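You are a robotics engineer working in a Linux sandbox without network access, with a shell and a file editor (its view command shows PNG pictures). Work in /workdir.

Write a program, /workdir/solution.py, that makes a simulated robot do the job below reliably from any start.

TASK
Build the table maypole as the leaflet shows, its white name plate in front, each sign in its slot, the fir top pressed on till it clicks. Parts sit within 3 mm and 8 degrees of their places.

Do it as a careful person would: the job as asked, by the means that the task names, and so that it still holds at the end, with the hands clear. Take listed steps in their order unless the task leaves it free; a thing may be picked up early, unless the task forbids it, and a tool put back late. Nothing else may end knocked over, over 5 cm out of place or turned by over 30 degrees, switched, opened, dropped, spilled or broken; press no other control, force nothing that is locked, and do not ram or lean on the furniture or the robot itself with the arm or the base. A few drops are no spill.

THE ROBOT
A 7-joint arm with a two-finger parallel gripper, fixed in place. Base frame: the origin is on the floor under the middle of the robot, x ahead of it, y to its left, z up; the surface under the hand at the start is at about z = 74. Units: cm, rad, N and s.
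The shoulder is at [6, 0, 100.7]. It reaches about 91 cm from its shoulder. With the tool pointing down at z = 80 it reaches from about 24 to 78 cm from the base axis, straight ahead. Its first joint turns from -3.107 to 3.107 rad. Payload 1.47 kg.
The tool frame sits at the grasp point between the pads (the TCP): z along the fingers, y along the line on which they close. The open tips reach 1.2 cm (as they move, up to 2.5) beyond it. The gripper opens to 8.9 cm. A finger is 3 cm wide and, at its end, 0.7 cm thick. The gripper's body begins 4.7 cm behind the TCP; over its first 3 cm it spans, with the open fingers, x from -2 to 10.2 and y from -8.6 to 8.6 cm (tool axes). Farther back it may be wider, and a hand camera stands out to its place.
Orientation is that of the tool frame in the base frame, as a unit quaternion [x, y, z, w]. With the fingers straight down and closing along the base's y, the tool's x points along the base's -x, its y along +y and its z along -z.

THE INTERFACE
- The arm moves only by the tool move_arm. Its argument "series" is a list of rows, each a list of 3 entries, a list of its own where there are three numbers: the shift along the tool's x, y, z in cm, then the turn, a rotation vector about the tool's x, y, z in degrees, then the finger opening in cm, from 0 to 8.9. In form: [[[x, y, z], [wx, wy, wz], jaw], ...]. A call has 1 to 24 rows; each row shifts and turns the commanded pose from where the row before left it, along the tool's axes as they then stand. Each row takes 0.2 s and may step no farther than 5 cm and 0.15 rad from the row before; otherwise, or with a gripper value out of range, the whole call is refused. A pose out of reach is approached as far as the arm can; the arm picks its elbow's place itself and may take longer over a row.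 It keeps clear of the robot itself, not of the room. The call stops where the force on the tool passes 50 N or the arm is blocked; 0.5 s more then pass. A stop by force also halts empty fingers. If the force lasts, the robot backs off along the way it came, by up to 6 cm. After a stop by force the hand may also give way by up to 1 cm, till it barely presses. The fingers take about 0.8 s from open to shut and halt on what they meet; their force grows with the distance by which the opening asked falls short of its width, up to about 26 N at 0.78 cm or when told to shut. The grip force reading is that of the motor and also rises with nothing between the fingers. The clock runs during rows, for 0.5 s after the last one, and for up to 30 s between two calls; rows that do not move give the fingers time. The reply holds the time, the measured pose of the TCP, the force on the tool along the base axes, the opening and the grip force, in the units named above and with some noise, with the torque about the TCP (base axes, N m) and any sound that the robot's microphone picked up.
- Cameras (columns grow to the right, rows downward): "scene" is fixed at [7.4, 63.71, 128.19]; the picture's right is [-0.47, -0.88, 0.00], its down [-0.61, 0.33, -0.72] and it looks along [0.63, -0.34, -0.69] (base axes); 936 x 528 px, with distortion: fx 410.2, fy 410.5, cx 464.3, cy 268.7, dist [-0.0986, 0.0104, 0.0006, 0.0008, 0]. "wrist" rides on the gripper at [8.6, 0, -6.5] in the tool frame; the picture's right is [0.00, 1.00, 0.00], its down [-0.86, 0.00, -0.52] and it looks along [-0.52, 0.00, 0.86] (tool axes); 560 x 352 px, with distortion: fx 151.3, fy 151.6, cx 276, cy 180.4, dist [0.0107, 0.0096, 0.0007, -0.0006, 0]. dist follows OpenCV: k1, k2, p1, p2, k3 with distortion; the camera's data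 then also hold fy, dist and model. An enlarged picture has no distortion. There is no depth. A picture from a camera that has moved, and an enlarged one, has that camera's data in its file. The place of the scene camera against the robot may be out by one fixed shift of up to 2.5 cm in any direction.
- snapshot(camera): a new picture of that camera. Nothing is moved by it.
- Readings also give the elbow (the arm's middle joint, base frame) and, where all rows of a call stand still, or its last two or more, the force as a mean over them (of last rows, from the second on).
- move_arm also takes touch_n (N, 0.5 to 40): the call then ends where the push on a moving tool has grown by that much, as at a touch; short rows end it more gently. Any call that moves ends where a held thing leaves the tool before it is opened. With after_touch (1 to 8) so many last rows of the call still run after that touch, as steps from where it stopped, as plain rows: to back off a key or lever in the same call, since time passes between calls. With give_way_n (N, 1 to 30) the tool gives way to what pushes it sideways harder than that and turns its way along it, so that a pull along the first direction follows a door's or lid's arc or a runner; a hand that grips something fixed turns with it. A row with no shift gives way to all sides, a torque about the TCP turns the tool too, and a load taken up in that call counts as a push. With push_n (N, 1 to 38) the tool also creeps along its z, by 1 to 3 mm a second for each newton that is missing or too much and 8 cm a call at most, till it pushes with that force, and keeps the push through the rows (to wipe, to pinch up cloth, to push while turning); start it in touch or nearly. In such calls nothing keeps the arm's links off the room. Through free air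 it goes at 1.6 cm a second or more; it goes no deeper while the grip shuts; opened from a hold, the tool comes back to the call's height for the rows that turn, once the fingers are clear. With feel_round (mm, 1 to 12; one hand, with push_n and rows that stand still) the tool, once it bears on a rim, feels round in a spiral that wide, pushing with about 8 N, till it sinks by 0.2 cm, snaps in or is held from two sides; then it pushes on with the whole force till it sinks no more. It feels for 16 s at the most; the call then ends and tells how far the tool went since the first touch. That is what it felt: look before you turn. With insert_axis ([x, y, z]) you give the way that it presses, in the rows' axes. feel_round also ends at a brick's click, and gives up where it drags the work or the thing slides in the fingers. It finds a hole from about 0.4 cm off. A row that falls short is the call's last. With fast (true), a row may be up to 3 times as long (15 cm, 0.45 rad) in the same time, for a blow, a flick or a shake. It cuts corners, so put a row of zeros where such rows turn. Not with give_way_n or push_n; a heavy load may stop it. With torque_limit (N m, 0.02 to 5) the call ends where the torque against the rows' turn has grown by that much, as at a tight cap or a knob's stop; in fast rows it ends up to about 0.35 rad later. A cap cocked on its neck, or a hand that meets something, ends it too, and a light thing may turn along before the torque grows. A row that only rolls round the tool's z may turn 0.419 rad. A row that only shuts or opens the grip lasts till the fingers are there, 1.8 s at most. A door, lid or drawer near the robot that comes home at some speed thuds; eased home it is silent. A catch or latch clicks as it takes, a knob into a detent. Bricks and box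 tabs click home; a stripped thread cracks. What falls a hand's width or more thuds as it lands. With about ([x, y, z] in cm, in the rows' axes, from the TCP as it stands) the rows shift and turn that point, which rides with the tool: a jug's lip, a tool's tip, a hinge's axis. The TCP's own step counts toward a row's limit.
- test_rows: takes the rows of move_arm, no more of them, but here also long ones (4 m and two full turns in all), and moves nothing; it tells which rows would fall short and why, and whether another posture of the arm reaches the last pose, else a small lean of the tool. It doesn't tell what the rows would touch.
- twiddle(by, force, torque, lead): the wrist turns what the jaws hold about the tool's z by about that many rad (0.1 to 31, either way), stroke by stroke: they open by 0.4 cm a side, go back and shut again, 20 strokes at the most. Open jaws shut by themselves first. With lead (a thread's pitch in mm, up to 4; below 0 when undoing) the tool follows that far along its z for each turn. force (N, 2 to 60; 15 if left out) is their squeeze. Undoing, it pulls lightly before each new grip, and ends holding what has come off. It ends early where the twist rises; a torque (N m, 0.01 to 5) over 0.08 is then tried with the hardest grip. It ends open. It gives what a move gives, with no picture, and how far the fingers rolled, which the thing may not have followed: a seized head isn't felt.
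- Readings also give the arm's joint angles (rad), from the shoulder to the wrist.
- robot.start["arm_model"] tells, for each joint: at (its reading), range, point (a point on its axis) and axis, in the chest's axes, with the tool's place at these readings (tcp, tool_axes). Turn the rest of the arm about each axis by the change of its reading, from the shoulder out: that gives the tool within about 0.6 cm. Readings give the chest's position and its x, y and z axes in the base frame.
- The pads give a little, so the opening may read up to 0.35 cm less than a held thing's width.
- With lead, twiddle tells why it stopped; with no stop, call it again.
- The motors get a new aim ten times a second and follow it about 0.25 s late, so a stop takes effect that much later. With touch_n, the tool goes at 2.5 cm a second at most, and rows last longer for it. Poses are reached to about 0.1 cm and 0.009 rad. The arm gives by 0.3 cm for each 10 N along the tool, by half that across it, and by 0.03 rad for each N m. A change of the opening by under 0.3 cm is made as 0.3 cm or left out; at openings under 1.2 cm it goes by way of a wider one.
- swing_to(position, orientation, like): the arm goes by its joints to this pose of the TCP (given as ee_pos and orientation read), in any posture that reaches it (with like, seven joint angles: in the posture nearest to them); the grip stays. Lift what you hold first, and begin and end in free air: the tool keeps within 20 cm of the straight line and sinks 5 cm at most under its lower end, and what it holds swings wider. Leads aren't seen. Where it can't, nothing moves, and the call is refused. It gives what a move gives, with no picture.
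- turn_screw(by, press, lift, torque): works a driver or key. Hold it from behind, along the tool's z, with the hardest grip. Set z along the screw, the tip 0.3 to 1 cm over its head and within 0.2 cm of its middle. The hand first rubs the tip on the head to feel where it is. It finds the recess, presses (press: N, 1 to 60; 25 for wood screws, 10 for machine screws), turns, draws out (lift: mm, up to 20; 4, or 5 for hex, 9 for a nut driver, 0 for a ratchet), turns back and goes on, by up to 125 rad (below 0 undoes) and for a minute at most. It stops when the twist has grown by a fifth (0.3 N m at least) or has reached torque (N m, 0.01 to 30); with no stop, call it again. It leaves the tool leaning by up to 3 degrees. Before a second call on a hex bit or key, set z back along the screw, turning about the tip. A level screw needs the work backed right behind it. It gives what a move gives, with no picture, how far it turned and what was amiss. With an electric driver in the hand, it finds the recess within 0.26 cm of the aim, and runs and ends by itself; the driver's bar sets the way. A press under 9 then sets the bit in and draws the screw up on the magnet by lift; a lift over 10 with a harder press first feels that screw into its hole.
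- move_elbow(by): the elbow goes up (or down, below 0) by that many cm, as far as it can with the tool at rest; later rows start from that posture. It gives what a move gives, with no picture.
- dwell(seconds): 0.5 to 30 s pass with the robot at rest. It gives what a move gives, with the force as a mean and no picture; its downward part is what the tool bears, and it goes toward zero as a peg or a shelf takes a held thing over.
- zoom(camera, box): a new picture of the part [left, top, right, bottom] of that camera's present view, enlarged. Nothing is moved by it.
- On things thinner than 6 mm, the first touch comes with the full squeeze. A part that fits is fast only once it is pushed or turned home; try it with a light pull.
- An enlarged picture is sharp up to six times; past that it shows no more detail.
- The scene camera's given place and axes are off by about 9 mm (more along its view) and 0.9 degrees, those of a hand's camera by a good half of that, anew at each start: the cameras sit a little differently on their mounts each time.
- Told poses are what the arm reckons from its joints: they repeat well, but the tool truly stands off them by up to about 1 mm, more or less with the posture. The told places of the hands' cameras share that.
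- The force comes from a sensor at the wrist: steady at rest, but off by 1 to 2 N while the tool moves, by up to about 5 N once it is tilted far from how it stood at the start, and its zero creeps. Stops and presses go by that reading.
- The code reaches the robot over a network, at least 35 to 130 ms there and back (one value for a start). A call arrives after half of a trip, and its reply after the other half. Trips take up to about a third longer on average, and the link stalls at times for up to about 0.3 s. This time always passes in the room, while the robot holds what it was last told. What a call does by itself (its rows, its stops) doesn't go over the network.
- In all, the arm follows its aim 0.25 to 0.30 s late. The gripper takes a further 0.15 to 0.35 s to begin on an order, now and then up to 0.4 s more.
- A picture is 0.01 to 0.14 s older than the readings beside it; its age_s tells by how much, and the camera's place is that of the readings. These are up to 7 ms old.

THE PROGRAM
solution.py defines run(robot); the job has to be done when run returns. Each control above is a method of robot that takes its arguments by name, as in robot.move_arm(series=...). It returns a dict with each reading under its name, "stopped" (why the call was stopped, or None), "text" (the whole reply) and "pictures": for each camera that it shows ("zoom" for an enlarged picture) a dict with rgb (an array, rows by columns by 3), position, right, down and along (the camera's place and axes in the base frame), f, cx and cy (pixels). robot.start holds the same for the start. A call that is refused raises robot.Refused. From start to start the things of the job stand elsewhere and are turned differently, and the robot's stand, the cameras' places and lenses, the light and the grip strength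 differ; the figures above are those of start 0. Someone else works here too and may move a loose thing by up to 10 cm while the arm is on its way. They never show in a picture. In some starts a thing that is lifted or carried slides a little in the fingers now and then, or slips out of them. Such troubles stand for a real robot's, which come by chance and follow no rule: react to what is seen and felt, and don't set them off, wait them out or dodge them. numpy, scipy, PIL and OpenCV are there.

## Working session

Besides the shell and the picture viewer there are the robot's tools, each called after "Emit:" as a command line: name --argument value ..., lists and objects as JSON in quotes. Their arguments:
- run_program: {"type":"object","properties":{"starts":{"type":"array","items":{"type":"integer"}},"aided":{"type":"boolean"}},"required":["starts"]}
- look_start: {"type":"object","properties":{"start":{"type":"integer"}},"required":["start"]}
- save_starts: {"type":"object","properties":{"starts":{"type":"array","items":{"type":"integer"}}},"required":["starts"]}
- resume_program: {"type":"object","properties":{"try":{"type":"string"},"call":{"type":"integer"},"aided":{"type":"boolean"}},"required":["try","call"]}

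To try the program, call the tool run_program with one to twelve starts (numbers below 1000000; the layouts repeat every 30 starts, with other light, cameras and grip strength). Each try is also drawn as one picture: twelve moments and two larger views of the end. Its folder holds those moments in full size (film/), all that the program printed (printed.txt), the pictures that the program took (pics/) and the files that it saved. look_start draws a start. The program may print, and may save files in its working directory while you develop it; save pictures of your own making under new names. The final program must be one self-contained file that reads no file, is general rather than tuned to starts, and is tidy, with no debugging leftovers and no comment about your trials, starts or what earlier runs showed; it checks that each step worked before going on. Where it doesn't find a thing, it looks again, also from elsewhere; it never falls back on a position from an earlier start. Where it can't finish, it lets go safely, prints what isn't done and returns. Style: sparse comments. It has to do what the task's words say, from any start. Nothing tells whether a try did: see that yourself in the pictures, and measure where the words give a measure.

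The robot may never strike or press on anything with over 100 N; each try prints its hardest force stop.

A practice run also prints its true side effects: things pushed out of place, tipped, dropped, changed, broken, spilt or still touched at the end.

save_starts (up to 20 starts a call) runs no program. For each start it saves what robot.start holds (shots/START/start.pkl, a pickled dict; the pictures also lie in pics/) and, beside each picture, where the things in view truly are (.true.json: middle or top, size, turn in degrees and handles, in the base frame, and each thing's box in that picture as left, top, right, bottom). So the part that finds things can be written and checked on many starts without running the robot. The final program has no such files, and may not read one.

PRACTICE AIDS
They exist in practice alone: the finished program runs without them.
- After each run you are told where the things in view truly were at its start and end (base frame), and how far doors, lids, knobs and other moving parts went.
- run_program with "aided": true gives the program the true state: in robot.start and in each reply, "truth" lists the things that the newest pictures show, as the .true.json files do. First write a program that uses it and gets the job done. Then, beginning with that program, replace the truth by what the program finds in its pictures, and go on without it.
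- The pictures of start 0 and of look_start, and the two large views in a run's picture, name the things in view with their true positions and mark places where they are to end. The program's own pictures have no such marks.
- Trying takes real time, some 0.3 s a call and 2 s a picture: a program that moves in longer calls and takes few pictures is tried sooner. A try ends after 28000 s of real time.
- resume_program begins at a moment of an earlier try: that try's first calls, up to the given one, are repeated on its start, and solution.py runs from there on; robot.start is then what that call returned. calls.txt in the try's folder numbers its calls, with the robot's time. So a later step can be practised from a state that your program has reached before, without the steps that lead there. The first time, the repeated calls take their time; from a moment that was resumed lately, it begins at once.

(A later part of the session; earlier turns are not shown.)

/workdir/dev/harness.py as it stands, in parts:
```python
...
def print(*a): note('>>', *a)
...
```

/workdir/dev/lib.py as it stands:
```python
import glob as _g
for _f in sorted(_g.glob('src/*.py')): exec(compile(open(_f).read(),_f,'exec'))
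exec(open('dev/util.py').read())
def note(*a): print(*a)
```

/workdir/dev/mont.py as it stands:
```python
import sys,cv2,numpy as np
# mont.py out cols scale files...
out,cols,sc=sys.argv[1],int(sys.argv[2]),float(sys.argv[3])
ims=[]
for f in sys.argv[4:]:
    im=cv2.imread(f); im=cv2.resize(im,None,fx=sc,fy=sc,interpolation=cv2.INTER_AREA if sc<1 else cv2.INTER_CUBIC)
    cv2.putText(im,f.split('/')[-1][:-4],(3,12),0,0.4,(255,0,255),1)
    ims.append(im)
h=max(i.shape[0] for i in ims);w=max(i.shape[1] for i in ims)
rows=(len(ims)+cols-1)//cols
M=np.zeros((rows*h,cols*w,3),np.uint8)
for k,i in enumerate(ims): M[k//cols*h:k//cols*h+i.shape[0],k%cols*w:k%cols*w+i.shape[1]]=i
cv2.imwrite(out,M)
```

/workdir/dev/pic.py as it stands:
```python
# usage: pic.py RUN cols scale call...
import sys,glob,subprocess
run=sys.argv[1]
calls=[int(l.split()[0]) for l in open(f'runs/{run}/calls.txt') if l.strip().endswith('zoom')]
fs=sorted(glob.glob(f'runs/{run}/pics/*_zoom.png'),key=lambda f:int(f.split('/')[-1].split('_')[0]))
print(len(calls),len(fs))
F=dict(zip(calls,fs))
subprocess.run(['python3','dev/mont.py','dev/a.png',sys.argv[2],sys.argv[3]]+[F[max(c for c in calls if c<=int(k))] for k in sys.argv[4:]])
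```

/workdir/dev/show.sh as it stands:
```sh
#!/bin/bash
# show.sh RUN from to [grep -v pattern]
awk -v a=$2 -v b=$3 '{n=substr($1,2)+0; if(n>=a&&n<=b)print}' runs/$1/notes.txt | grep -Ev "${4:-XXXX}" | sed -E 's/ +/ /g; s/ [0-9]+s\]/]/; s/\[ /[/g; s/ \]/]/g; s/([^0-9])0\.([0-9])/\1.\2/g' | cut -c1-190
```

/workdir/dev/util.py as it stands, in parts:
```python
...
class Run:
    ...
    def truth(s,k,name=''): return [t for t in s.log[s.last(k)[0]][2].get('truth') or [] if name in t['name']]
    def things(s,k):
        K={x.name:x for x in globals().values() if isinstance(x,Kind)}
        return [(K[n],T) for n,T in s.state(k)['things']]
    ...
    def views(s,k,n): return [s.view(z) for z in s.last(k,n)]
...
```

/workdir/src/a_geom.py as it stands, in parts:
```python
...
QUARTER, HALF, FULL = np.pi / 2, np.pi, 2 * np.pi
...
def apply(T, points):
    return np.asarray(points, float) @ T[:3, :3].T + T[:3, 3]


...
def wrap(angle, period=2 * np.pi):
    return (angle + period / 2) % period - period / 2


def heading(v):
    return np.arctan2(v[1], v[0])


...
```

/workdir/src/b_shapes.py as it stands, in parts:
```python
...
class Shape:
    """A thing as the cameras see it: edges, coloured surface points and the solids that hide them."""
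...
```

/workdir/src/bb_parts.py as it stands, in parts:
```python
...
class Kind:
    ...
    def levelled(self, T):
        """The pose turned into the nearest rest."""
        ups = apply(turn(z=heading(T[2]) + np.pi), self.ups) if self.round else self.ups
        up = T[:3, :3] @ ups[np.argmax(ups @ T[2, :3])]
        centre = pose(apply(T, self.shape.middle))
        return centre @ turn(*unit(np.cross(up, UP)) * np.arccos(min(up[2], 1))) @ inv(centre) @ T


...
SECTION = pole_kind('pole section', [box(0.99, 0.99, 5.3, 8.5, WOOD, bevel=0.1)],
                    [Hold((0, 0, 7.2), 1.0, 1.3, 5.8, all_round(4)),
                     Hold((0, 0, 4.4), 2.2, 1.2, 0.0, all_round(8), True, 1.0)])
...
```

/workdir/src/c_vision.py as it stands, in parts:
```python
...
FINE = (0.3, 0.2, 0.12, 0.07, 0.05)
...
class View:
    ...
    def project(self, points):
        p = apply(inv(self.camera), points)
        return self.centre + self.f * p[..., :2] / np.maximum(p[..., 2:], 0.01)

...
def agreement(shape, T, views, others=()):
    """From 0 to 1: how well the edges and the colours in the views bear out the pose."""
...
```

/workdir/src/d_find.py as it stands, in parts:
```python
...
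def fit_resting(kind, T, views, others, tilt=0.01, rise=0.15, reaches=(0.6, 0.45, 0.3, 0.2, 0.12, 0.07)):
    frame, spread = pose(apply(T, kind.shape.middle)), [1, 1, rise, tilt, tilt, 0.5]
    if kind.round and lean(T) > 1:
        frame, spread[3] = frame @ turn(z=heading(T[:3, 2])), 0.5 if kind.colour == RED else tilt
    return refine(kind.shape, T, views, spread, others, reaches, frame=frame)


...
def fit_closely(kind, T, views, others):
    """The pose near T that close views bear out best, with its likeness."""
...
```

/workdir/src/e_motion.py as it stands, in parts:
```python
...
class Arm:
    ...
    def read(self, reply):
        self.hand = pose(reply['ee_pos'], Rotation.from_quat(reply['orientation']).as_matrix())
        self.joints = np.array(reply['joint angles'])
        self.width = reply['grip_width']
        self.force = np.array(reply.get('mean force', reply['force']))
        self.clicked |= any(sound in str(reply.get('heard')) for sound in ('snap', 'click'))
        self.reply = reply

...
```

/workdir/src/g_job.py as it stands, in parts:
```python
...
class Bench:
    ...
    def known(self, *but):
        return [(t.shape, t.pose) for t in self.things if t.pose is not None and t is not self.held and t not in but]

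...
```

```bash
cd /workdir && dev/show.sh 015_start14 160 253; echo; dev/show.sh 015_start5 255 302; echo;  dev/show.sh 015_start2 366 399
```

```text
[160] down [-.02 -0. 0.] [.1 .2 .3]
[166] inspect long cross arm .83 [30.36 39.09 82.54] lean 0 yaw 134.7 err [-.04 .09 .04] yaw 135.0 tilt 0 .83 free (.00 .00 -.00|.3 -.3 -.0)
[166] off seat [-.07 .06 -.02] .1 skew .2
[166] STEP yellow skep sign
[170] inspect yellow skep sign .50 [34.98 21.33 77.39] lean 66 yaw 156.8 err [.48 -.17 .39] yaw -19.0 tilt 0 .49 free (-.10 -.02 -.17|1.0 -2.8 .4)
[170] grip 2.5 .6 3.0 tilt -15 yaw 180.0
[175] take yellow skep sign .69 [34.98 21.33 77.39] lean 66 yaw 156.8 err [.48 -.17 .39] yaw -19.0 tilt 0 (-.07 .00 .00|.0 -.0 4.3)
[178] take yellow skep sign .66 [34.91 21.33 77.39] lean 66 yaw 161.1 err [.41 -.17 .39] yaw -19.0 tilt 0 (.04 -.01 -.00|.0 -.0 .5)
[187] in hand yellow skep sign .44 [34.88 21.4 81.33] lean 66 yaw 161.4 err [.48 -.1 .43] yaw -18.0 tilt 0 [.44 .43] (.00 .01 -.02|-.0 -.0 .0)
[192] mate (.06 -.02 -.02|.1 -.1 -.0) .85
[194] in hand yellow skep sign .56 [27.01 42.35 88.4] lean 0 yaw -45.3 err [-.39 .45 -.3] yaw 134.0 tilt 66 [.56 .53] (.00 .03 .00|.0 .0 .1)
[201] peck [-.08 -.02 -.74] [0. .6 .3]
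[202] down [-.06 -.06 -.01] [0. 1.1 .2]
[208] inspect yellow skep sign .52 [27. 43. 83.9] lean 4 yaw -30.0 err [-.4 .6 -.8] yaw 177.0 tilt 77 .41 free (.00 -.00 -.00|.0 .0 .0)
[208] off seat [-.44 .35 -.6] 3.4 skew -15.1
[208] grip .19 3.4 5.8 tilt 0 yaw 90.0
[211] take yellow skep sign .44 [27. 43. 83.9] lean 4 yaw -30.0 err [-.4 .6 -.8] yaw 177.0 tilt 77 (-.00 -.05 .00|.0 .0 -.1)
[218] take yellow skep sign .35 [27. 42.95 83.9] lean 4 yaw -30.1 err [-.4 .55 -.8] yaw 177.0 tilt 77 (-.01 -.01 .00|.0 .0 -.1)
[226] >> Trying again: the fingers missed the yellow skep sign
[231] NOT THERE yellow skep sign .04 [26.99 42.94 83.9] lean 4 yaw -30.2 err [6.59 -1.36 8.4] yaw -109.0 tilt 90
[240] candidates blue stein sign .54 [43.3 25.4 77.8] .51 [42.5 25.7 77.9] .47 [43.4 25.2 78.6]
[240] candidates yellow skep sign .73 [20.4 44.3 75.6]
[247] inspect yellow skep sign .73 [20.37 44.31 75.46] lean 90 yaw 71.5 err [-.03 .01 -.04] yaw -109.0 tilt 90 .71 free (.00 -.01 .02|1.0 -1.1 .3)
[247] >> Trying again: the hand cannot get at the yellow skep sign
[253] inspect yellow skep sign .76 [20.36 44.32 75.46] lean 90 yaw 71.2 err [-.04 .02 -.04] yaw -109.0 tilt 90 .75 free (.00 -.00 .07|.7 -.7 .2)
[253] >> Trying again: the hand cannot get at the yellow skep sign

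[261] in hand blue stein sign .64 [49.46 23.67 81.93] lean 0 yaw -18.0 err [-.04 -.03 .03] yaw -18.0 tilt 0 [.64 .6] (-.00 .05 -.04|-.0 -.1 .2)
[267] mate (.01 .04 .00|-.0 .0 .2) .83
[270] in hand blue stein sign .63 [24.05 52.23 88.66] lean 0 yaw -44.8 err [-.15 .03 .06] yaw -44.0 tilt 0 [.63 .59] (.00 .00 -.01|-.0 -.0 .0)
[277] peck [.02 .02 -.65] [-.3 .7 .8]
[278] down [.05 -0. -.07] [-.3 .7 .7]
[284] NOT THERE blue stein sign .00 [24.11 52.27 84.46] lean 0 yaw -44.8 err [5.71 -7.73 10.16] yaw -130.0 tilt 90
[293] candidates blue stein sign .76 [18.4 60. 74.4] .66 [19.1 60.2 74.4]
[298] inspect blue stein sign .71 [18.38 60.03 74.29] lean 90 yaw 50.5 err [-.02 .03 -.01] yaw -130.0 tilt 90 .70 free (-.00 .00 .11|1.1 -.7 -.2)
[298] >> Trying again: the hand cannot get at the blue stein sign
[302] inspect blue stein sign .74 [18.38 60.04 74.29] lean 90 yaw 50.3 err [-.02 .04 -.01] yaw -130.0 tilt 90 .73 free (.00 .00 .08|1.2 -.1 -.3)
[302] >> Trying again: the hand cannot get at the blue stein sign

[370] take short cross arm .86 [26.84 61.2 74.58] lean 0 yaw 157.6 err [.04 .1 -.02] yaw 157.0 tilt 0 (.00 .01 .00|-.0 -.0 -.0)
[378] !! move_arm stopped in row 8: the held thing left the tool; the commanded pose is now the measured one None [26.82, 61.19, 80.01] .0
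[379] >> Trying again: the short cross arm is not in the fingers as it should be
[389] candidates short cross arm .87 [27.7 63.1 75.1]
[394] inspect short cross arm .91 [27.79 63.08 74.97] lean 90 yaw 156.7 err [.09 .08 -.03] yaw 156.0 tilt 90 .91 free (.00 -.00 -.03|.3 .0 -.0)
[394] >> Trying again: the hand cannot get at the short cross arm
[399] inspect short cross arm .92 [27.8 63.11 74.97] lean 90 yaw 156.7 err [.1 .11 -.03] yaw 156.0 tilt 90 .92 free (.00 -.00 -.01|.4 .0 -.0)
[399] >> Trying again: the hand cannot get at the short cross arm
```

```bash
cd /workdir && dev/show.sh 015_start14 0 60 | grep -E "sign|holder|calib"; python3 - <<'E'
exec(open('dev/lib.py').read())
r=Run('015_start5')
for k in range(276,285):
    l=r.log[k]; print(k,l[0],{a:(b if a!='series' else (len(b),np.round(np.sum([x[0] for x in b],0),2),b[0][2])) for a,b in l[1].items()},l[2].get('ee_pos'),l[2].get('force'),l[2].get('grip_width'),l[2].get('stopped'),l[2].get('heard'),[(t['centre'],t['tilt']) for t in l[2].get('truth') or [] if 'stein' in t['name']])
E
python3 dev/pic.py 015_start5 3 0.6 270 282 284 296 298; cp dev/a.png dev/b.png; python3 dev/pic.py 015_start14 3 0.6 168 170 175 245 247
```

```text
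[24] calib [.87 .19 -.54] [-.43 .43 -.11] [30.38 38.91 73.99] .2490100487084774
[50] candidates sign holder .84 [99. 16. 74.8] .81 [41.9 22.4 74.9]
[50] candidates red bell sign .52 [40.2 19.7 77.] .48 [41.6 19. 77.9]
[50] candidates yellow skep sign .48 [35.3 21.2 77.] .41 [34.1 21.3 75.6]
[50] candidates blue stein sign .48 [42.5 25.5 78.9] .43 [42.6 25.3 77.1] .40 [43.6 25.7 78.]
[50] candidates green fir sign
[50] candidates white heart sign .51 [10.9 22.8 78.] .50 [23. -4. 74.3] .41 [10.6 23.7 77.7]
[50] candidates black flower sign .68 [20.7 -10.4 76.9] .64 [19.4 -11. 75.7] .62 [21. -10.2 77.7]
276 move_arm {'series': (1, array([-0.03, -0.01, -0.05]), 0.0)} [24.21, 52.35, 88.14] [-0.1, 0.7, 0.5] 0.6 None None [([24.3, 52.3, 85.9], 0)]
277 move_arm {'series': (9, array([-0.,  0.,  1.]), 0.0), 'touch_n': 2.5} [24.14, 52.36, 87.17] [-0.3, 0.7, 0.8] 0.6 None None [([24.2, 52.3, 85.0], 0)]
278 move_arm {'series': (3, array([-0. ,  0. ,  0.5]), 0.0), 'touch_n': 2.5} [24.15, 52.32, 86.65] [-0.3, 0.7, 0.7] 0.6 None None [([24.2, 52.3, 84.4], 0)]
279 move_arm {'series': (1, array([0., 0., 0.]), 2.0)} [24.15, 52.31, 86.64] [-0.1, 0.7, 0.5] 2.0 None None [([16.9, 58.9, 76.0], 94)]
280 move_arm {'series': (13, array([ 0.01, -0.01, -6.  ]), 2.0), 'touch_n': 15} [24.21, 52.36, 92.64] [-0.1, 0.4, 0.4] 2.0 None None [([18.4, 60.0, 74.3], 90)]
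281 move_arm {'series': (3, array([-7.06, -6.94, -2.24]), 2.0)} [23.97, 62.24, 94.93] [0.1, 0.3, 0.5] 2.0 None None [([18.4, 60.0, 74.3], 90)]
282 zoom {'camera': 'wrist', 'box': [257.24369817835776, 49.75054486828142, 439.12344986309296, 164.0749602129721]} None None None None None [([18.4, 60.0, 74.3], 90)]
283 move_arm {'series': (4, array([-0.08, 14.18,  0.09]), 2.0)} [14.07, 52.16, 94.97] [0.0, 0.4, 0.3] 2.0 None None [([18.4, 60.0, 74.3], 90)]
284 zoom {'camera': 'wrist', 'box': [112.63960146642656, 48.9643059412989, 295.2971035820096, 163.77759298537964]} None None None None None [([18.4, 60.0, 74.3], 90)]
118 118
111 111
```

View /workdir/dev/b.png

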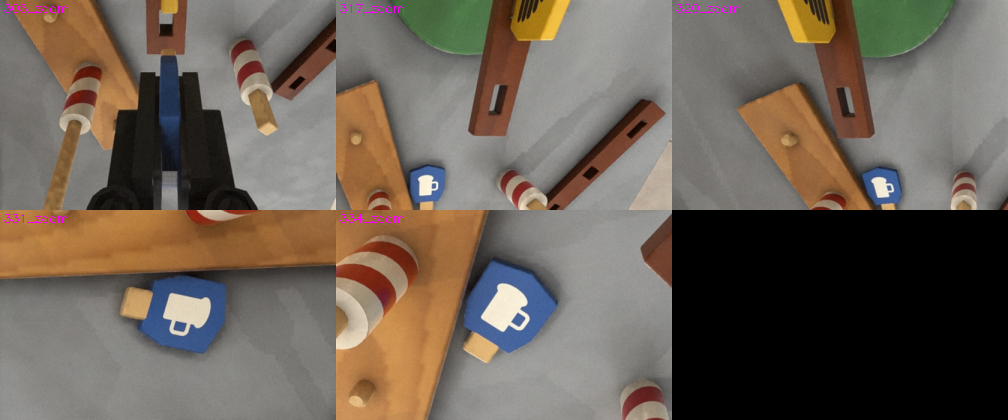

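View /workdir/dev/a.png

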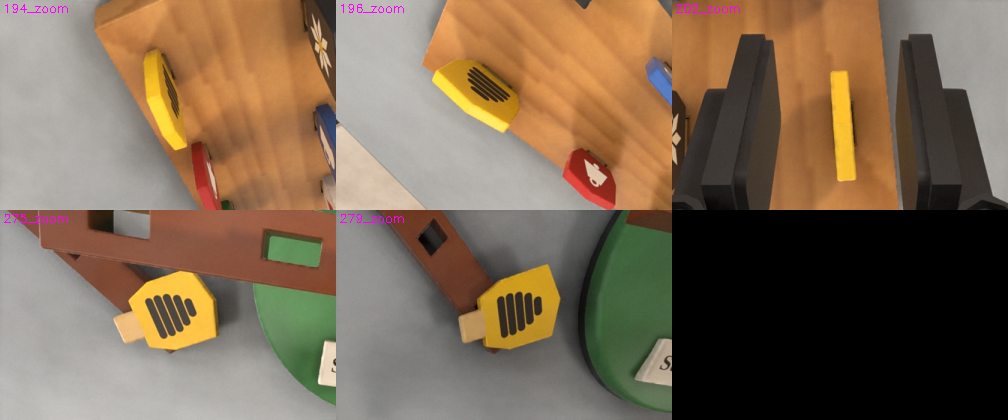

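```bash
cd /workdir && sed -n 274,284p runs/015_start5/calls.txt; cp solution.py dev/keep.py; cat > solution.py <<'E'
def run(robot):
    def s(tag,o): print(tag,o['t'],o['ee_pos'],o['force'],o['torque'],o['grip_width'],o['grip_force'],o['stopped'],o.get('heard'),[(t['centre'],t['tilt'],t['yaw']) for t in o.get('truth') or [] if 'stein' in t['name'] or 'long' in t['name']])
    s('start',robot.start)
    s('open',robot.move_arm(series=[[[0,0,0],[0,0,0],2.0]]))
    for k in range(2): s('open',robot.move_arm(series=[[[0,0,0],[0,0,0],2.0]]))
E
```

```text
274 375.8 s move_arm
275 376.6 s move_arm
276 377.7 s move_arm
277 380.1 s move_arm
278 381.4 s move_arm
279 382.6 s move_arm
280 385.9 s move_arm
281 387.4 s move_arm
282 387.4 s zoom
283 389.3 s move_arm
284 389.3 s zoom
```

Emit:
resume_program --try "015_start5" --call 278 --aided true

```text
start 5: the program ran to its end; ended at 384 s after 3 calls; force stops 0; side effects: none; picture: runs/016_start5/film.png
truly, at the start (base frame, cm): striped pole section middle [18.4, 43.1, 78.2], turned 87.0 degrees; long cross arm middle [26.7, 76.0, 74.6], turned -43.0 degrees; striped pole section middle [13.4, 53.7, 78.2], turned 4.0 degrees; short cross arm middle [9.1, 47.8, 74.6], turned 106.0 degrees; striped pole tip middle [21.3, 64.0, 81.4], turned -26.0 degrees; blue stein sign middle [49.5, 23.8, 77.0], turned -18.0 degrees; yellow skep sign middle [41.0, 19.9, 77.0], turned -18.0 degrees; white heart sign middle [55.9, 21.7, 77.0], turned -18.0 degrees; green fir sign middle [53.9, 15.6, 77.0], turned -18.0 degrees; red bell sign middle [47.5, 17.8, 77.0], turned -18.0 degrees; black flower sign middle [43.0, 26.0, 77.0], turned -18.0 degrees; large wreath middle [43.1, 54.7, 75.4], turned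 136.0 degrees; small wreath middle [26.0, 28.1, 75.4], turned 46.0 degrees; little fir top middle [63.5, 35.5, 76.8], turned -18.0 degrees; maypole foot middle [30.4, 46.0, 76.1], turned -45.0 degrees; peg board middle [21.3, 64.0, 75.2], turned -26.0 degrees
truly, at the end (base frame, cm): striped pole section middle [30.4, 46.0, 80.6], turned 45.0 degrees; long cross arm middle [30.5, 46.0, 82.5], turned -45.0 degrees; striped pole section middle [13.4, 53.7, 78.2], turned 4.0 degrees; short cross arm middle [9.1, 47.8, 74.6], turned 106.0 degrees; striped pole tip middle [21.3, 64.0, 81.4], turned -26.0 degrees; blue stein sign middle [18.4, 60.0, 74.3], turned -130.0 degrees; yellow skep sign middle [27.2, 49.2, 84.5], turned -45.0 degrees; white heart sign middle [33.7, 42.7, 84.5], turned -45.0 degrees; green fir sign middle [53.9, 15.6, 77.0], turned -18.0 degrees; red bell sign middle [47.5, 17.8, 77.0], turned -18.0 degrees; black flower sign middle [43.0, 26.0, 77.0], turned -18.0 degrees; large wreath middle [43.1, 54.7, 75.4], turned 136.0 degrees; small wreath middle [26.0, 28.1, 75.4], turned 46.0 degrees; little fir top middle [63.5, 35.5, 76.8], turned -18.0 degrees; maypole foot middle [30.4, 46.0, 76.1], turned -45.0 degrees; peg board middle [21.3, 64.0, 75.2], turned -26.0 degrees
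start 381.4 [24.13, 52.34, 86.63] [-0.3, 0.7, 0.7] [-0.08, -0.02, -0.02] 0.6 23.3 None None [([30.4, 46.1, 82.7], 10, -45.0), ([24.2, 52.3, 84.4], 0, -44.0)]
open 382.6 [24.13, 52.33, 86.62] [-0.1, 0.5, 0.4] [-0.07, -0.01, -0.02] 2.0 0.2 None None [([30.5, 46.0, 82.5], 0, -45.0), ([16.8, 58.9, 75.9], 94, 145.0)]
open 383.5 [24.13, 52.34, 86.63] [-0.1, 0.5, 0.4] [-0.08, -0.01, -0.01] 2.0 0.1 None None [([30.5, 46.0, 82.5], 0, -45.0), ([18.4, 60.0, 74.3], 90, -130.0)]
open 384.3 [24.13, 52.34, 86.63] [-0.2, 0.5, 0.4] [-0.08, -0.02, -0.01] 2.0 0.0 None None [([30.5, 46.0, 82.5], 0, -45.0), ([18.4, 60.0, 74.3], 90, -130.0)]
```

```bash
cd /workdir && cp dev/keep.py solution.py; dev/show.sh 015_start3 495 530; dev/show.sh 015_start3 660 720;  dev/show.sh 015_start3 808 880 candid; echo; dev/show.sh 015_start4 485 600 'candid|peck'; grep press runs/015_start0/notes.txt | sed -E 's/ +/ /g' | cut -c1-100
```

```text
[497] inspect pole tip .73 [24.62 55.31 81.29] lean 0 yaw -102.0 err [-.08 -.09 -.11] yaw -65.0 tilt 0 .74 free (.03 -.02 .35|.4 -.3 -3.4)
[497] grip .0 1.0 3.4 tilt 0 yaw 180.0
[501] take pole tip .64 [24.62 55.31 81.29] lean 0 yaw -102.0 err [-.08 -.09 -.11] yaw -65.0 tilt 0 (.12 .10 .00|.0 .0 .0)
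[508] take pole tip .63 [24.74 55.41 81.29] lean 0 yaw -102.0 err [.04 .01 -.11] yaw -65.0 tilt 0 (.01 -.00 .00|.0 -.0 -.0)
[517] in hand pole tip .68 [24.78 55.41 84.12] lean 0 yaw -101.9 err [-.02 .01 -.38] yaw -65.0 tilt 0 SLID [.6 .68 .63] (.01 .02 .21|.0 .1 .0)
[522] mate (.02 .08 -.00|.0 -.0 -.0) .58
[525] in hand pole tip .74 [37.61 39.04 100.83] lean 1 yaw -136.3 err [.01 .04 -.37] yaw -100.0 tilt 1 [.74 .7 .65] (.00 .01 .01|.0 .0 .0)
[662] peck [-.02 0. -.52] [-.5 -.6 -.1]
[663] down [-.07 -.01 1.23] [-.4 -.4 .5]
[664] down [-.1 -0. 1.23] [-.8 -1.1 .1]
[665] down [-.05 -.1 1.24] [-.6 -.7 .1]
[667] in hand pole tip .72 [37.58 39.17 98.27] lean 0 yaw -161.6 err [-.02 -.03 -.43] yaw -117.0 tilt 1 [.72 .68 .63] (-.00 .00 .01|-.0 -.1 -.0)
[670] peck [-.03 .04 -.62] [-.7 -.8 1.9]
[671] down [-.02 .04 1.17] [-.5 -.6 .5]
[672] down [-.02 .04 1.17] [-.5 -.4 0.]
[673] down [-.03 .05 1.17] [-.4 -.7 .3]
[678] peck [-.04 -.03 -.6] [-.6 -.6 -.1]
[679] down [-.12 -.1 1.2] [-.6 -.6 0.]
[680] down [-.11 -.11 1.14] [-.4 -.7 -.5]
[681] down [-.05 -.07 -.03] [-.4 -.6 -.2]
[681] twist 1.6
[691] inspect pole tip .68 [37.48 38.94 96.] lean 0 yaw -133.4 err [-.02 .04 -0.] yaw -129.0 tilt 0 .67 free (.01 -.00 .03|.3 .1 7.1)
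[691] off seat [.08 -.11 -.07] .0 skew -1.5
[695] inspect long cross arm .77 [37.57 38.92 82.57] lean 0 yaw 136.1 err [.07 .02 .07] yaw -44.0 tilt 0 .77 free (-.00 -.00 .00|.2 -.2 -.0)
[700] inspect short cross arm .80 [37.59 38.86 89.15] lean 0 yaw 138.4 err [.09 -.04 -.05] yaw -42.0 tilt 0 .81 free (.01 -.01 -.02|3.7 -3.1 -.1)
[700] TOUCH UP (np.float64(-4.799999999999999), 0, .7)
[705] take short cross arm .83 [37.59 38.86 89.15] lean 0 yaw 138.4 err [.09 -.04 -.05] yaw -42.0 tilt 0 (-.12 -.02 -.00|.0 .0 -.3)
[712] take short cross arm .50 [37.47 38.85 89.15] lean 0 yaw 138.1 err [-.03 -.05 -.05] yaw -42.0 tilt 0 (.00 .00 -.00|.0 .0 -.1)
[715] twist -2.9
[811] inspect small wreath .71 [37.5 39.08 99.52] lean 0 yaw 44.6 err [-0. .08 .02] yaw 135.0 tilt 0 .71 free (.00 -.00 .00|.0 .2 -.0)
[811] off seat [-.07 .05 .07] .2 skew .5
[811] STEP fir top
[818] inspect fir top .59 [71.3 24.32 75.33] lean 114 yaw -122.1 err [-0. .02 .03] yaw 8.0 tilt 113 .62 free (.05 -.01 -.19|1.3 -1.3 -.7)
[818] grip 4.64 3.6 6.0 tilt 113 yaw 4.8
[822] take fir top .75 [71.3 24.32 75.33] lean 114 yaw -122.1 err [-0. .02 .03] yaw 8.0 tilt 113 (.08 .10 -.00|-.0 .0 -.2)
[824] take fir top .53 [71.38 24.42 75.32] lean 114 yaw -122.3 err [.08 .12 .02] yaw 8.0 tilt 113 (.02 -.01 -.00|-.0 .0 .4)
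[828] in hand fir top .70 [71.42 24.32 78.23] lean 112 yaw -121.9 err [.02 .02 -.07] yaw 10.0 tilt 112 SLID [.7 .67 .7] (-.08 .05 .20|.3 1.4 -.0)
[836] mate (-.00 -.00 .00|.0 .0 .0) .0
[852] inspect pole tip .72 [37.54 38.99 95.83] lean 1 yaw -138.7 err [.04 -.01 -.17] yaw -131.0 tilt 0 .61 free (-.00 .00 -.00|-.0 .0 .0)
[852] >> Trying again: the pole tip was not where it had been
[854] in hand fir top .82 [39.5 31.51 102.98] lean 101 yaw -116.0 err [.1 .01 -.12] yaw -15.0 tilt 101 [.82 .78 .73] (.01 .00 -.01|.0 -.0 .0)
[862] mate (-.00 -.00 .00|.0 .0 -.0) .0
[878] inspect pole tip .73 [37.45 39.13 95.95] lean 0 yaw -163.2 err [-.05 .13 -.05] yaw -131.0 tilt 0 .72 free (.05 -.04 -.00|-.5 -.5 15.3)
[878] >> Trying again: the pole tip was not where it had been
[880] in hand fir top .82 [26.13 44.43 97.88] lean 75 yaw 25.0 err [.13 .03 -.02] yaw -92.0 tilt 75 [.82 .78 .73] (-.01 .00 .00|-.0 .1 -.0)

[485] inspect pole tip .75 [23.72 69.81 81.4] lean 0 yaw -59.0 err [.02 .11 0.] yaw -59.0 tilt 0 .73 free (-.06 .01 .22|.1 .1 -19.5)
[485] grip .4 1.0 3.4 tilt 7 yaw 112.5
[489] take pole tip .70 [23.72 69.81 81.4] lean 0 yaw -59.0 err [.02 .11 0.] yaw -59.0 tilt 0 (.01 -.07 .00|.0 -.0 .0)
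[493] take pole tip .69 [23.73 69.74 81.4] lean 0 yaw -59.0 err [.03 .04 0.] yaw -59.0 tilt 0 (.00 -.02 .00|-.0 .0 .0)
[502] in hand pole tip .73 [23.74 69.68 85.5] lean 0 yaw -59.0 err [.04 -.02 -0.] yaw -59.0 tilt 0 [.73 .7 .65] (-.00 .02 -.06|-.0 -.1 -.0)
[508] mate (.06 .04 .00|-.0 .0 .0) .77
[511] in hand pole tip .80 [34.06 42.61 100.8] lean 0 yaw -44.7 err [.06 .01 0.] yaw -44.0 tilt 0 [.8 .77 .73] (.00 .01 -.01|-.0 .0 -.0)
[515] down [-.02 .01 -.05] [-.1 .7 .2]
[523] inspect pole tip .74 [33.98 42.56 96.08] lean 0 yaw -46.0 err [.08 .06 .08] yaw -44.0 tilt 0 .72 free (-.00 .01 .00|.2 -.1 6.8)
[523] off seat [-.04 .02 -0.] .1 skew 1.1
[527] inspect long cross arm .85 [33.94 42.53 82.54] lean 0 yaw 135.7 err [.04 .03 .04] yaw -44.0 tilt 0 .85 free (-.00 .00 .00|-.2 .1 -.0)
[535] inspect short cross arm .89 [34.04 42.52 89.26] lean 0 yaw 136.0 err [.04 .02 .06] yaw -44.0 tilt 0 .88 free (.00 .00 .00|-.8 .7 -.0)
[535] STEP large wreath
[542] inspect large wreath .76 [76.53 27.33 75.4] lean 0 yaw 49.6 err [.03 .03 0.] yaw 49.0 tilt 0 .76 free (.01 -.02 .07|.1 -.1 .1)
[542] grip .81 1.8 4.2 tilt 15 yaw .0
[546] take large wreath .72 [76.53 27.33 75.4] lean 0 yaw 49.6 err [.03 .03 0.] yaw 49.0 tilt 0 (.02 -.01 .00|.0 -.0 .2)
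[549] take large wreath .66 [76.55 27.32 75.4] lean 0 yaw 49.8 err [.05 .02 0.] yaw 49.0 tilt 0 (-.01 -.01 .00|-.0 .0 -.1)
[554] in hand large wreath .66 [76.62 27.25 78.38] lean 0 yaw 49.7 err [.12 -.05 .08] yaw 49.0 tilt 0 [.66 .62 .58] (.01 .07 -.06|.0 .1 .0)
[561] mate (.01 .02 -.00|-.0 .0 .0) .0
[575] inspect pole tip .83 [34.01 42.57 96.09] lean 0 yaw -39.3 err [.11 .07 .09] yaw -44.0 tilt 0 .81 free (.01 -.00 -.05|.3 .3 -7.3)
[575] >> Trying again: the pole tip was not where it had been
[577] in hand large wreath .70 [25.55 43.36 101.54] lean 4 yaw 49.0 err [.05 .06 .04] yaw 49.0 tilt 4 [.7 .66 .62] (.01 -.00 -.01|-.0 .0 -.0)
[583] mate (.02 -.01 -.00|-.0 .0 .0) .0
[597] inspect pole tip .84 [34.04 42.55 95.98] lean 1 yaw -67.1 err [.14 .05 -.02] yaw -44.0 tilt 0 .78 free (-.00 .00 .00|.0 .0 .0)
[597] >> Trying again: the pole tip was not where it had been
[599] in hand large wreath .69 [25.56 43.4 101.49] lean 4 yaw 48.9 err [.06 0. .09] yaw 49.0 tilt 4 [.69 .65 .62] (.01 -.00 -.00|.0 .0 .0)
[638 840s] press [-0.02 0.01 -0.02] [-0.18 -0.01 5.93] None
[639 842s] press [-0.01 0.02 -0.04] [-0.26 -0.06 9. ] None
[640 843s] press [ 0.03 0.01 -0.07] [-0.18 -0.1 10.83] None
[641 844s] press [ 0.07 0.02 -0.1 ] [ 0.04 -0.09 13.71] None
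[642 845s] press [ 0.12 0.03 -0.21] [-0.17 -0.09 15.39] snap
[644 848s] press2 [ 0.06 0.07 -0.01] [ 0.04 -0.22 4. ] 3.48 26.0
[645 849s] press2 [ 0.06 0.06 -0.02] [-0.2 -0.24 7.28] 3.48 25.7
[646 851s] press2 [ 0.06 0.05 -0.03] [-0.39 -0.24 10.45] 3.48 25.4
[647 852s] press2 [ 0.02 0.08 -0.05] [-0.28 -0.34 13.23] 3.48 26.2
[648 853s] press2 [ 0.06 0.08 -0.06] [-0.21 -0.14 15.15] 3.48 25.8
[649 854s] press2 [ 0.11 0.07 -0.08] [-0.04 -0.1 17.81] 3.48 26.0
[650 856s] press2 [ 0.11 0.08 -0.13] [ 0.17 0.01 20.65] 3.48 25.5
[651 857s] press2 [ 0.1 0.14 -0.32] [ 0.11 -0.1 21.1 ] 3.48 25.7
[652 858s] press2 [ 0.05 0.12 -0.49] [ 0.07 0.04 21.38] 3.44 25.5
[653 859s] press2 [ 0.11 0.08 -0.65] [ 0.02 0.24 22. ] 3.44 25.9
[654 860s] press2 [ 0.05 0.12 -0.82] [-0.09 0.38 22.08] 3.44 26.1
[655 862s] press2 [ 0.02 0.15 -0.85] [-0.46 0.29 25.63] 3.44 26.4
[656 863s] press2 [ 0.05 0.15 -0.85] [-0.68 0.35 27.77] 3.44 26.0
[657 864s] press2 [ 0.09 0.17 -0.87] [-0.98 0.33 30.81] 3.44 26.6
[658 866s] press2 [ 0.07 0.23 -0.91] [-1.06 0.09 33.8 ] 3.44 25.5
```

```bash
cd /workdir && python3 dev/pic.py 015_start4 2 0.7 559 561; cp dev/a.png dev/b.png; python3 dev/pic.py 015_start3 2 0.7 834 836; python3 - <<'E'
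import cv2,numpy as np
cv2.imwrite('dev/a.png',np.vstack([cv2.imread('dev/b.png'),cv2.imread('dev/a.png')]))
exec(open('dev/lib.py').read())
import copy
PL=copy.copy(SECTION); PL.shape=Shape(SECTION.shape.solids)
for d in sorted(glob.glob('runs/015_*')):
    r=Run(d[5:])
    for k in r.calls('inspect pole section'):
        V=r.views(k,2); th=r.things(k); c=V[1].camera
        i=min([i for i,(K,T) in enumerate(th) if K is SECTION and T is not None],key=lambda i:np.linalg.norm(V[1].project(apply(th[i][1],SECTION.shape.middle))-V[1].size/2))
        oth=r.known(k,i); s,T=fit_closely(SECTION,th[i][1],V,oth)
        A=fit_resting(SECTION,SECTION.levelled(T),V,oth,.001,.3,FINE); B=fit_resting(PL,A,V,oth,.001,.3,FINE[1:])
        t=min(r.truth(k,'section'),key=lambda t:np.linalg.norm(apply(A,(0,0,4.25))-t['centre']))
        f=lambda A:'%s %5.1f'%(np.round(apply(A,(0,0,4.25))-t['centre'],2),np.degrees(wrap(heading(A[:3,0])-np.radians(t['yaw']),QUARTER)))
        print(d[9:],k,f(A),'|',f(B),'%.2f %.2f'%(agreement(SECTION.shape,A,V,oth),agreement(PL.shape,B,V,oth)))
E
```

```text
319 319
280 280Traceback (most recent call last):
  File "<stdin>", line 10, in <module>
ValueError: min() iterable argument is empty
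```

View /workdir/dev/a.png

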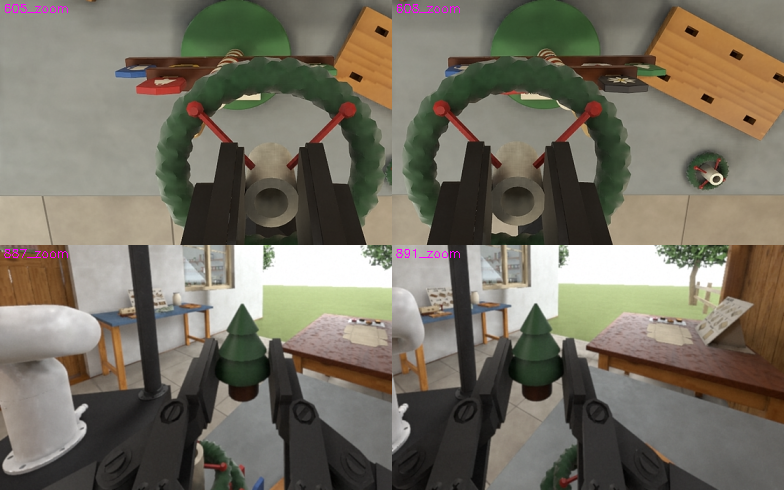

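```bash
cd /workdir && python3 - <<'E'
exec(open('dev/lib.py').read())
import copy
PL=copy.copy(SECTION); PL.shape=Shape(SECTION.shape.solids); PL.name='x'
for d in sorted(glob.glob('runs/015_*')):
    r=Run(d[5:])
    for k in r.calls('inspect pole section'):
        V=r.views(k,2); th=r.things(k); c=V[1].camera
        i=min([i for i,(K,T) in enumerate(th) if K is SECTION and T is not None],key=lambda i:np.linalg.norm(V[1].project(apply(th[i][1],SECTION.shape.middle))-V[1].size/2))
        oth=r.known(k,i); s,T=fit_closely(SECTION,th[i][1],V,oth)
        A=fit_resting(SECTION,SECTION.levelled(T),V,oth,.001,.3,FINE); B=fit_resting(PL,A,V,oth,.001,.3,FINE[1:])
        t=min(r.truth(k,'section'),key=lambda t:np.linalg.norm(apply(A,(0,0,4.25))-t['centre']))
        f=lambda A:'%s %5.1f'%(np.round(apply(A,(0,0,4.25))-t['centre'],2),np.degrees(wrap(heading(A[:3,0])-np.radians(t['yaw']),QUARTER)))
        print(d[9:],k,f(A),'|',f(B),'%.2f %.2f'%(agreement(SECTION.shape,A,V,oth),agreement(PL.shape,B,V,oth)))
E
```

```text
start0 56 [ 0.04 -0.04  0.08]   2.5 | [ 0.04 -0.04  0.08]   2.9 0.76 0.75
start0 91 [ 0.01 -0.01  0.04]  -0.5 | [ 0.02 -0.01  0.05]  -0.9 0.73 0.71
start0 310 [-0.01  0.04  0.08]   0.6 | [-0.01  0.04  0.08]   0.9 0.82 0.80
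start0 342 [-0.08 -0.05  0.04]   2.8 | [-0.14 -0.11 -0.1 ]   1.4 0.68 0.67
start14 83 [0.04 0.07 0.06]  -1.2 | [0.03 0.08 0.07]  -1.0 0.78 0.77
start14 123 [0.02 0.07 0.12]   1.0 | [0.02 0.07 0.12]   1.0 0.65 0.63
start2 59 [-0.02  0.06  0.07]   2.6 | [-0.03  0.06  0.06]   0.3 0.72 0.69
start2 99 [0.1  0.14 0.08]   7.8 | [0.17 0.15 0.01]   2.7 0.64 0.65
start2 116 [0.12 0.08 0.14]  -1.9 | [0.14 0.09 0.16]  -2.4 0.60 0.60
start2 324 [0.01 0.17 0.01]   0.6 | [0.01 0.17 0.04]   0.0 0.82 0.82
start2 354 [0.15 0.07 0.11]   2.8 | [0.18 0.08 0.09]   2.2 0.76 0.75
start3 54 [ 0.07  0.03 -0.07] -10.6 | [ 0.07  0.03 -0.03] -10.5 0.66 0.65
start3 86 [0.04 0.01 0.01]  -2.2 | [0.07 0.02 0.03]  -2.5 0.66 0.64
start3 328 [-0.01 -0.01 -0.16]  -0.6 | [-0.   -0.01 -0.11]  -1.1 0.78 0.78
start3 366 [ 0.07 -0.03  0.07]  -3.8 | [ 0.1  -0.01  0.1 ]  -3.0 0.63 0.69
start4 56 [0.08 0.02 0.07]  -2.8 | [0.08 0.02 0.09]  -3.0 0.84 0.82
start4 98 [0.07 0.07 0.06]   3.6 | [0.08 0.04 0.05]   3.6 0.68 0.66
start4 294 [-0.04  0.12  0.08]   0.0 | [-0.06  0.17  0.04]  -1.4 0.76 0.78
start4 325 [0.09 0.06 0.13]   4.2 | [0.14 0.09 0.04]   4.1 0.71 0.70
start4 343 [0.07 0.03 0.08]   1.7 | [0.09 0.03 0.08]   1.1 0.80 0.79
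start5 55 [ 0.04  0.06 -0.01]  -0.3 | [ 0.06 -0.01 -0.13]   2.1 0.63 0.67
start5 94 [0.03 0.11 0.05]  -0.4 | [ 0.03 -0.04 -0.14]   2.1 0.60 0.61
```

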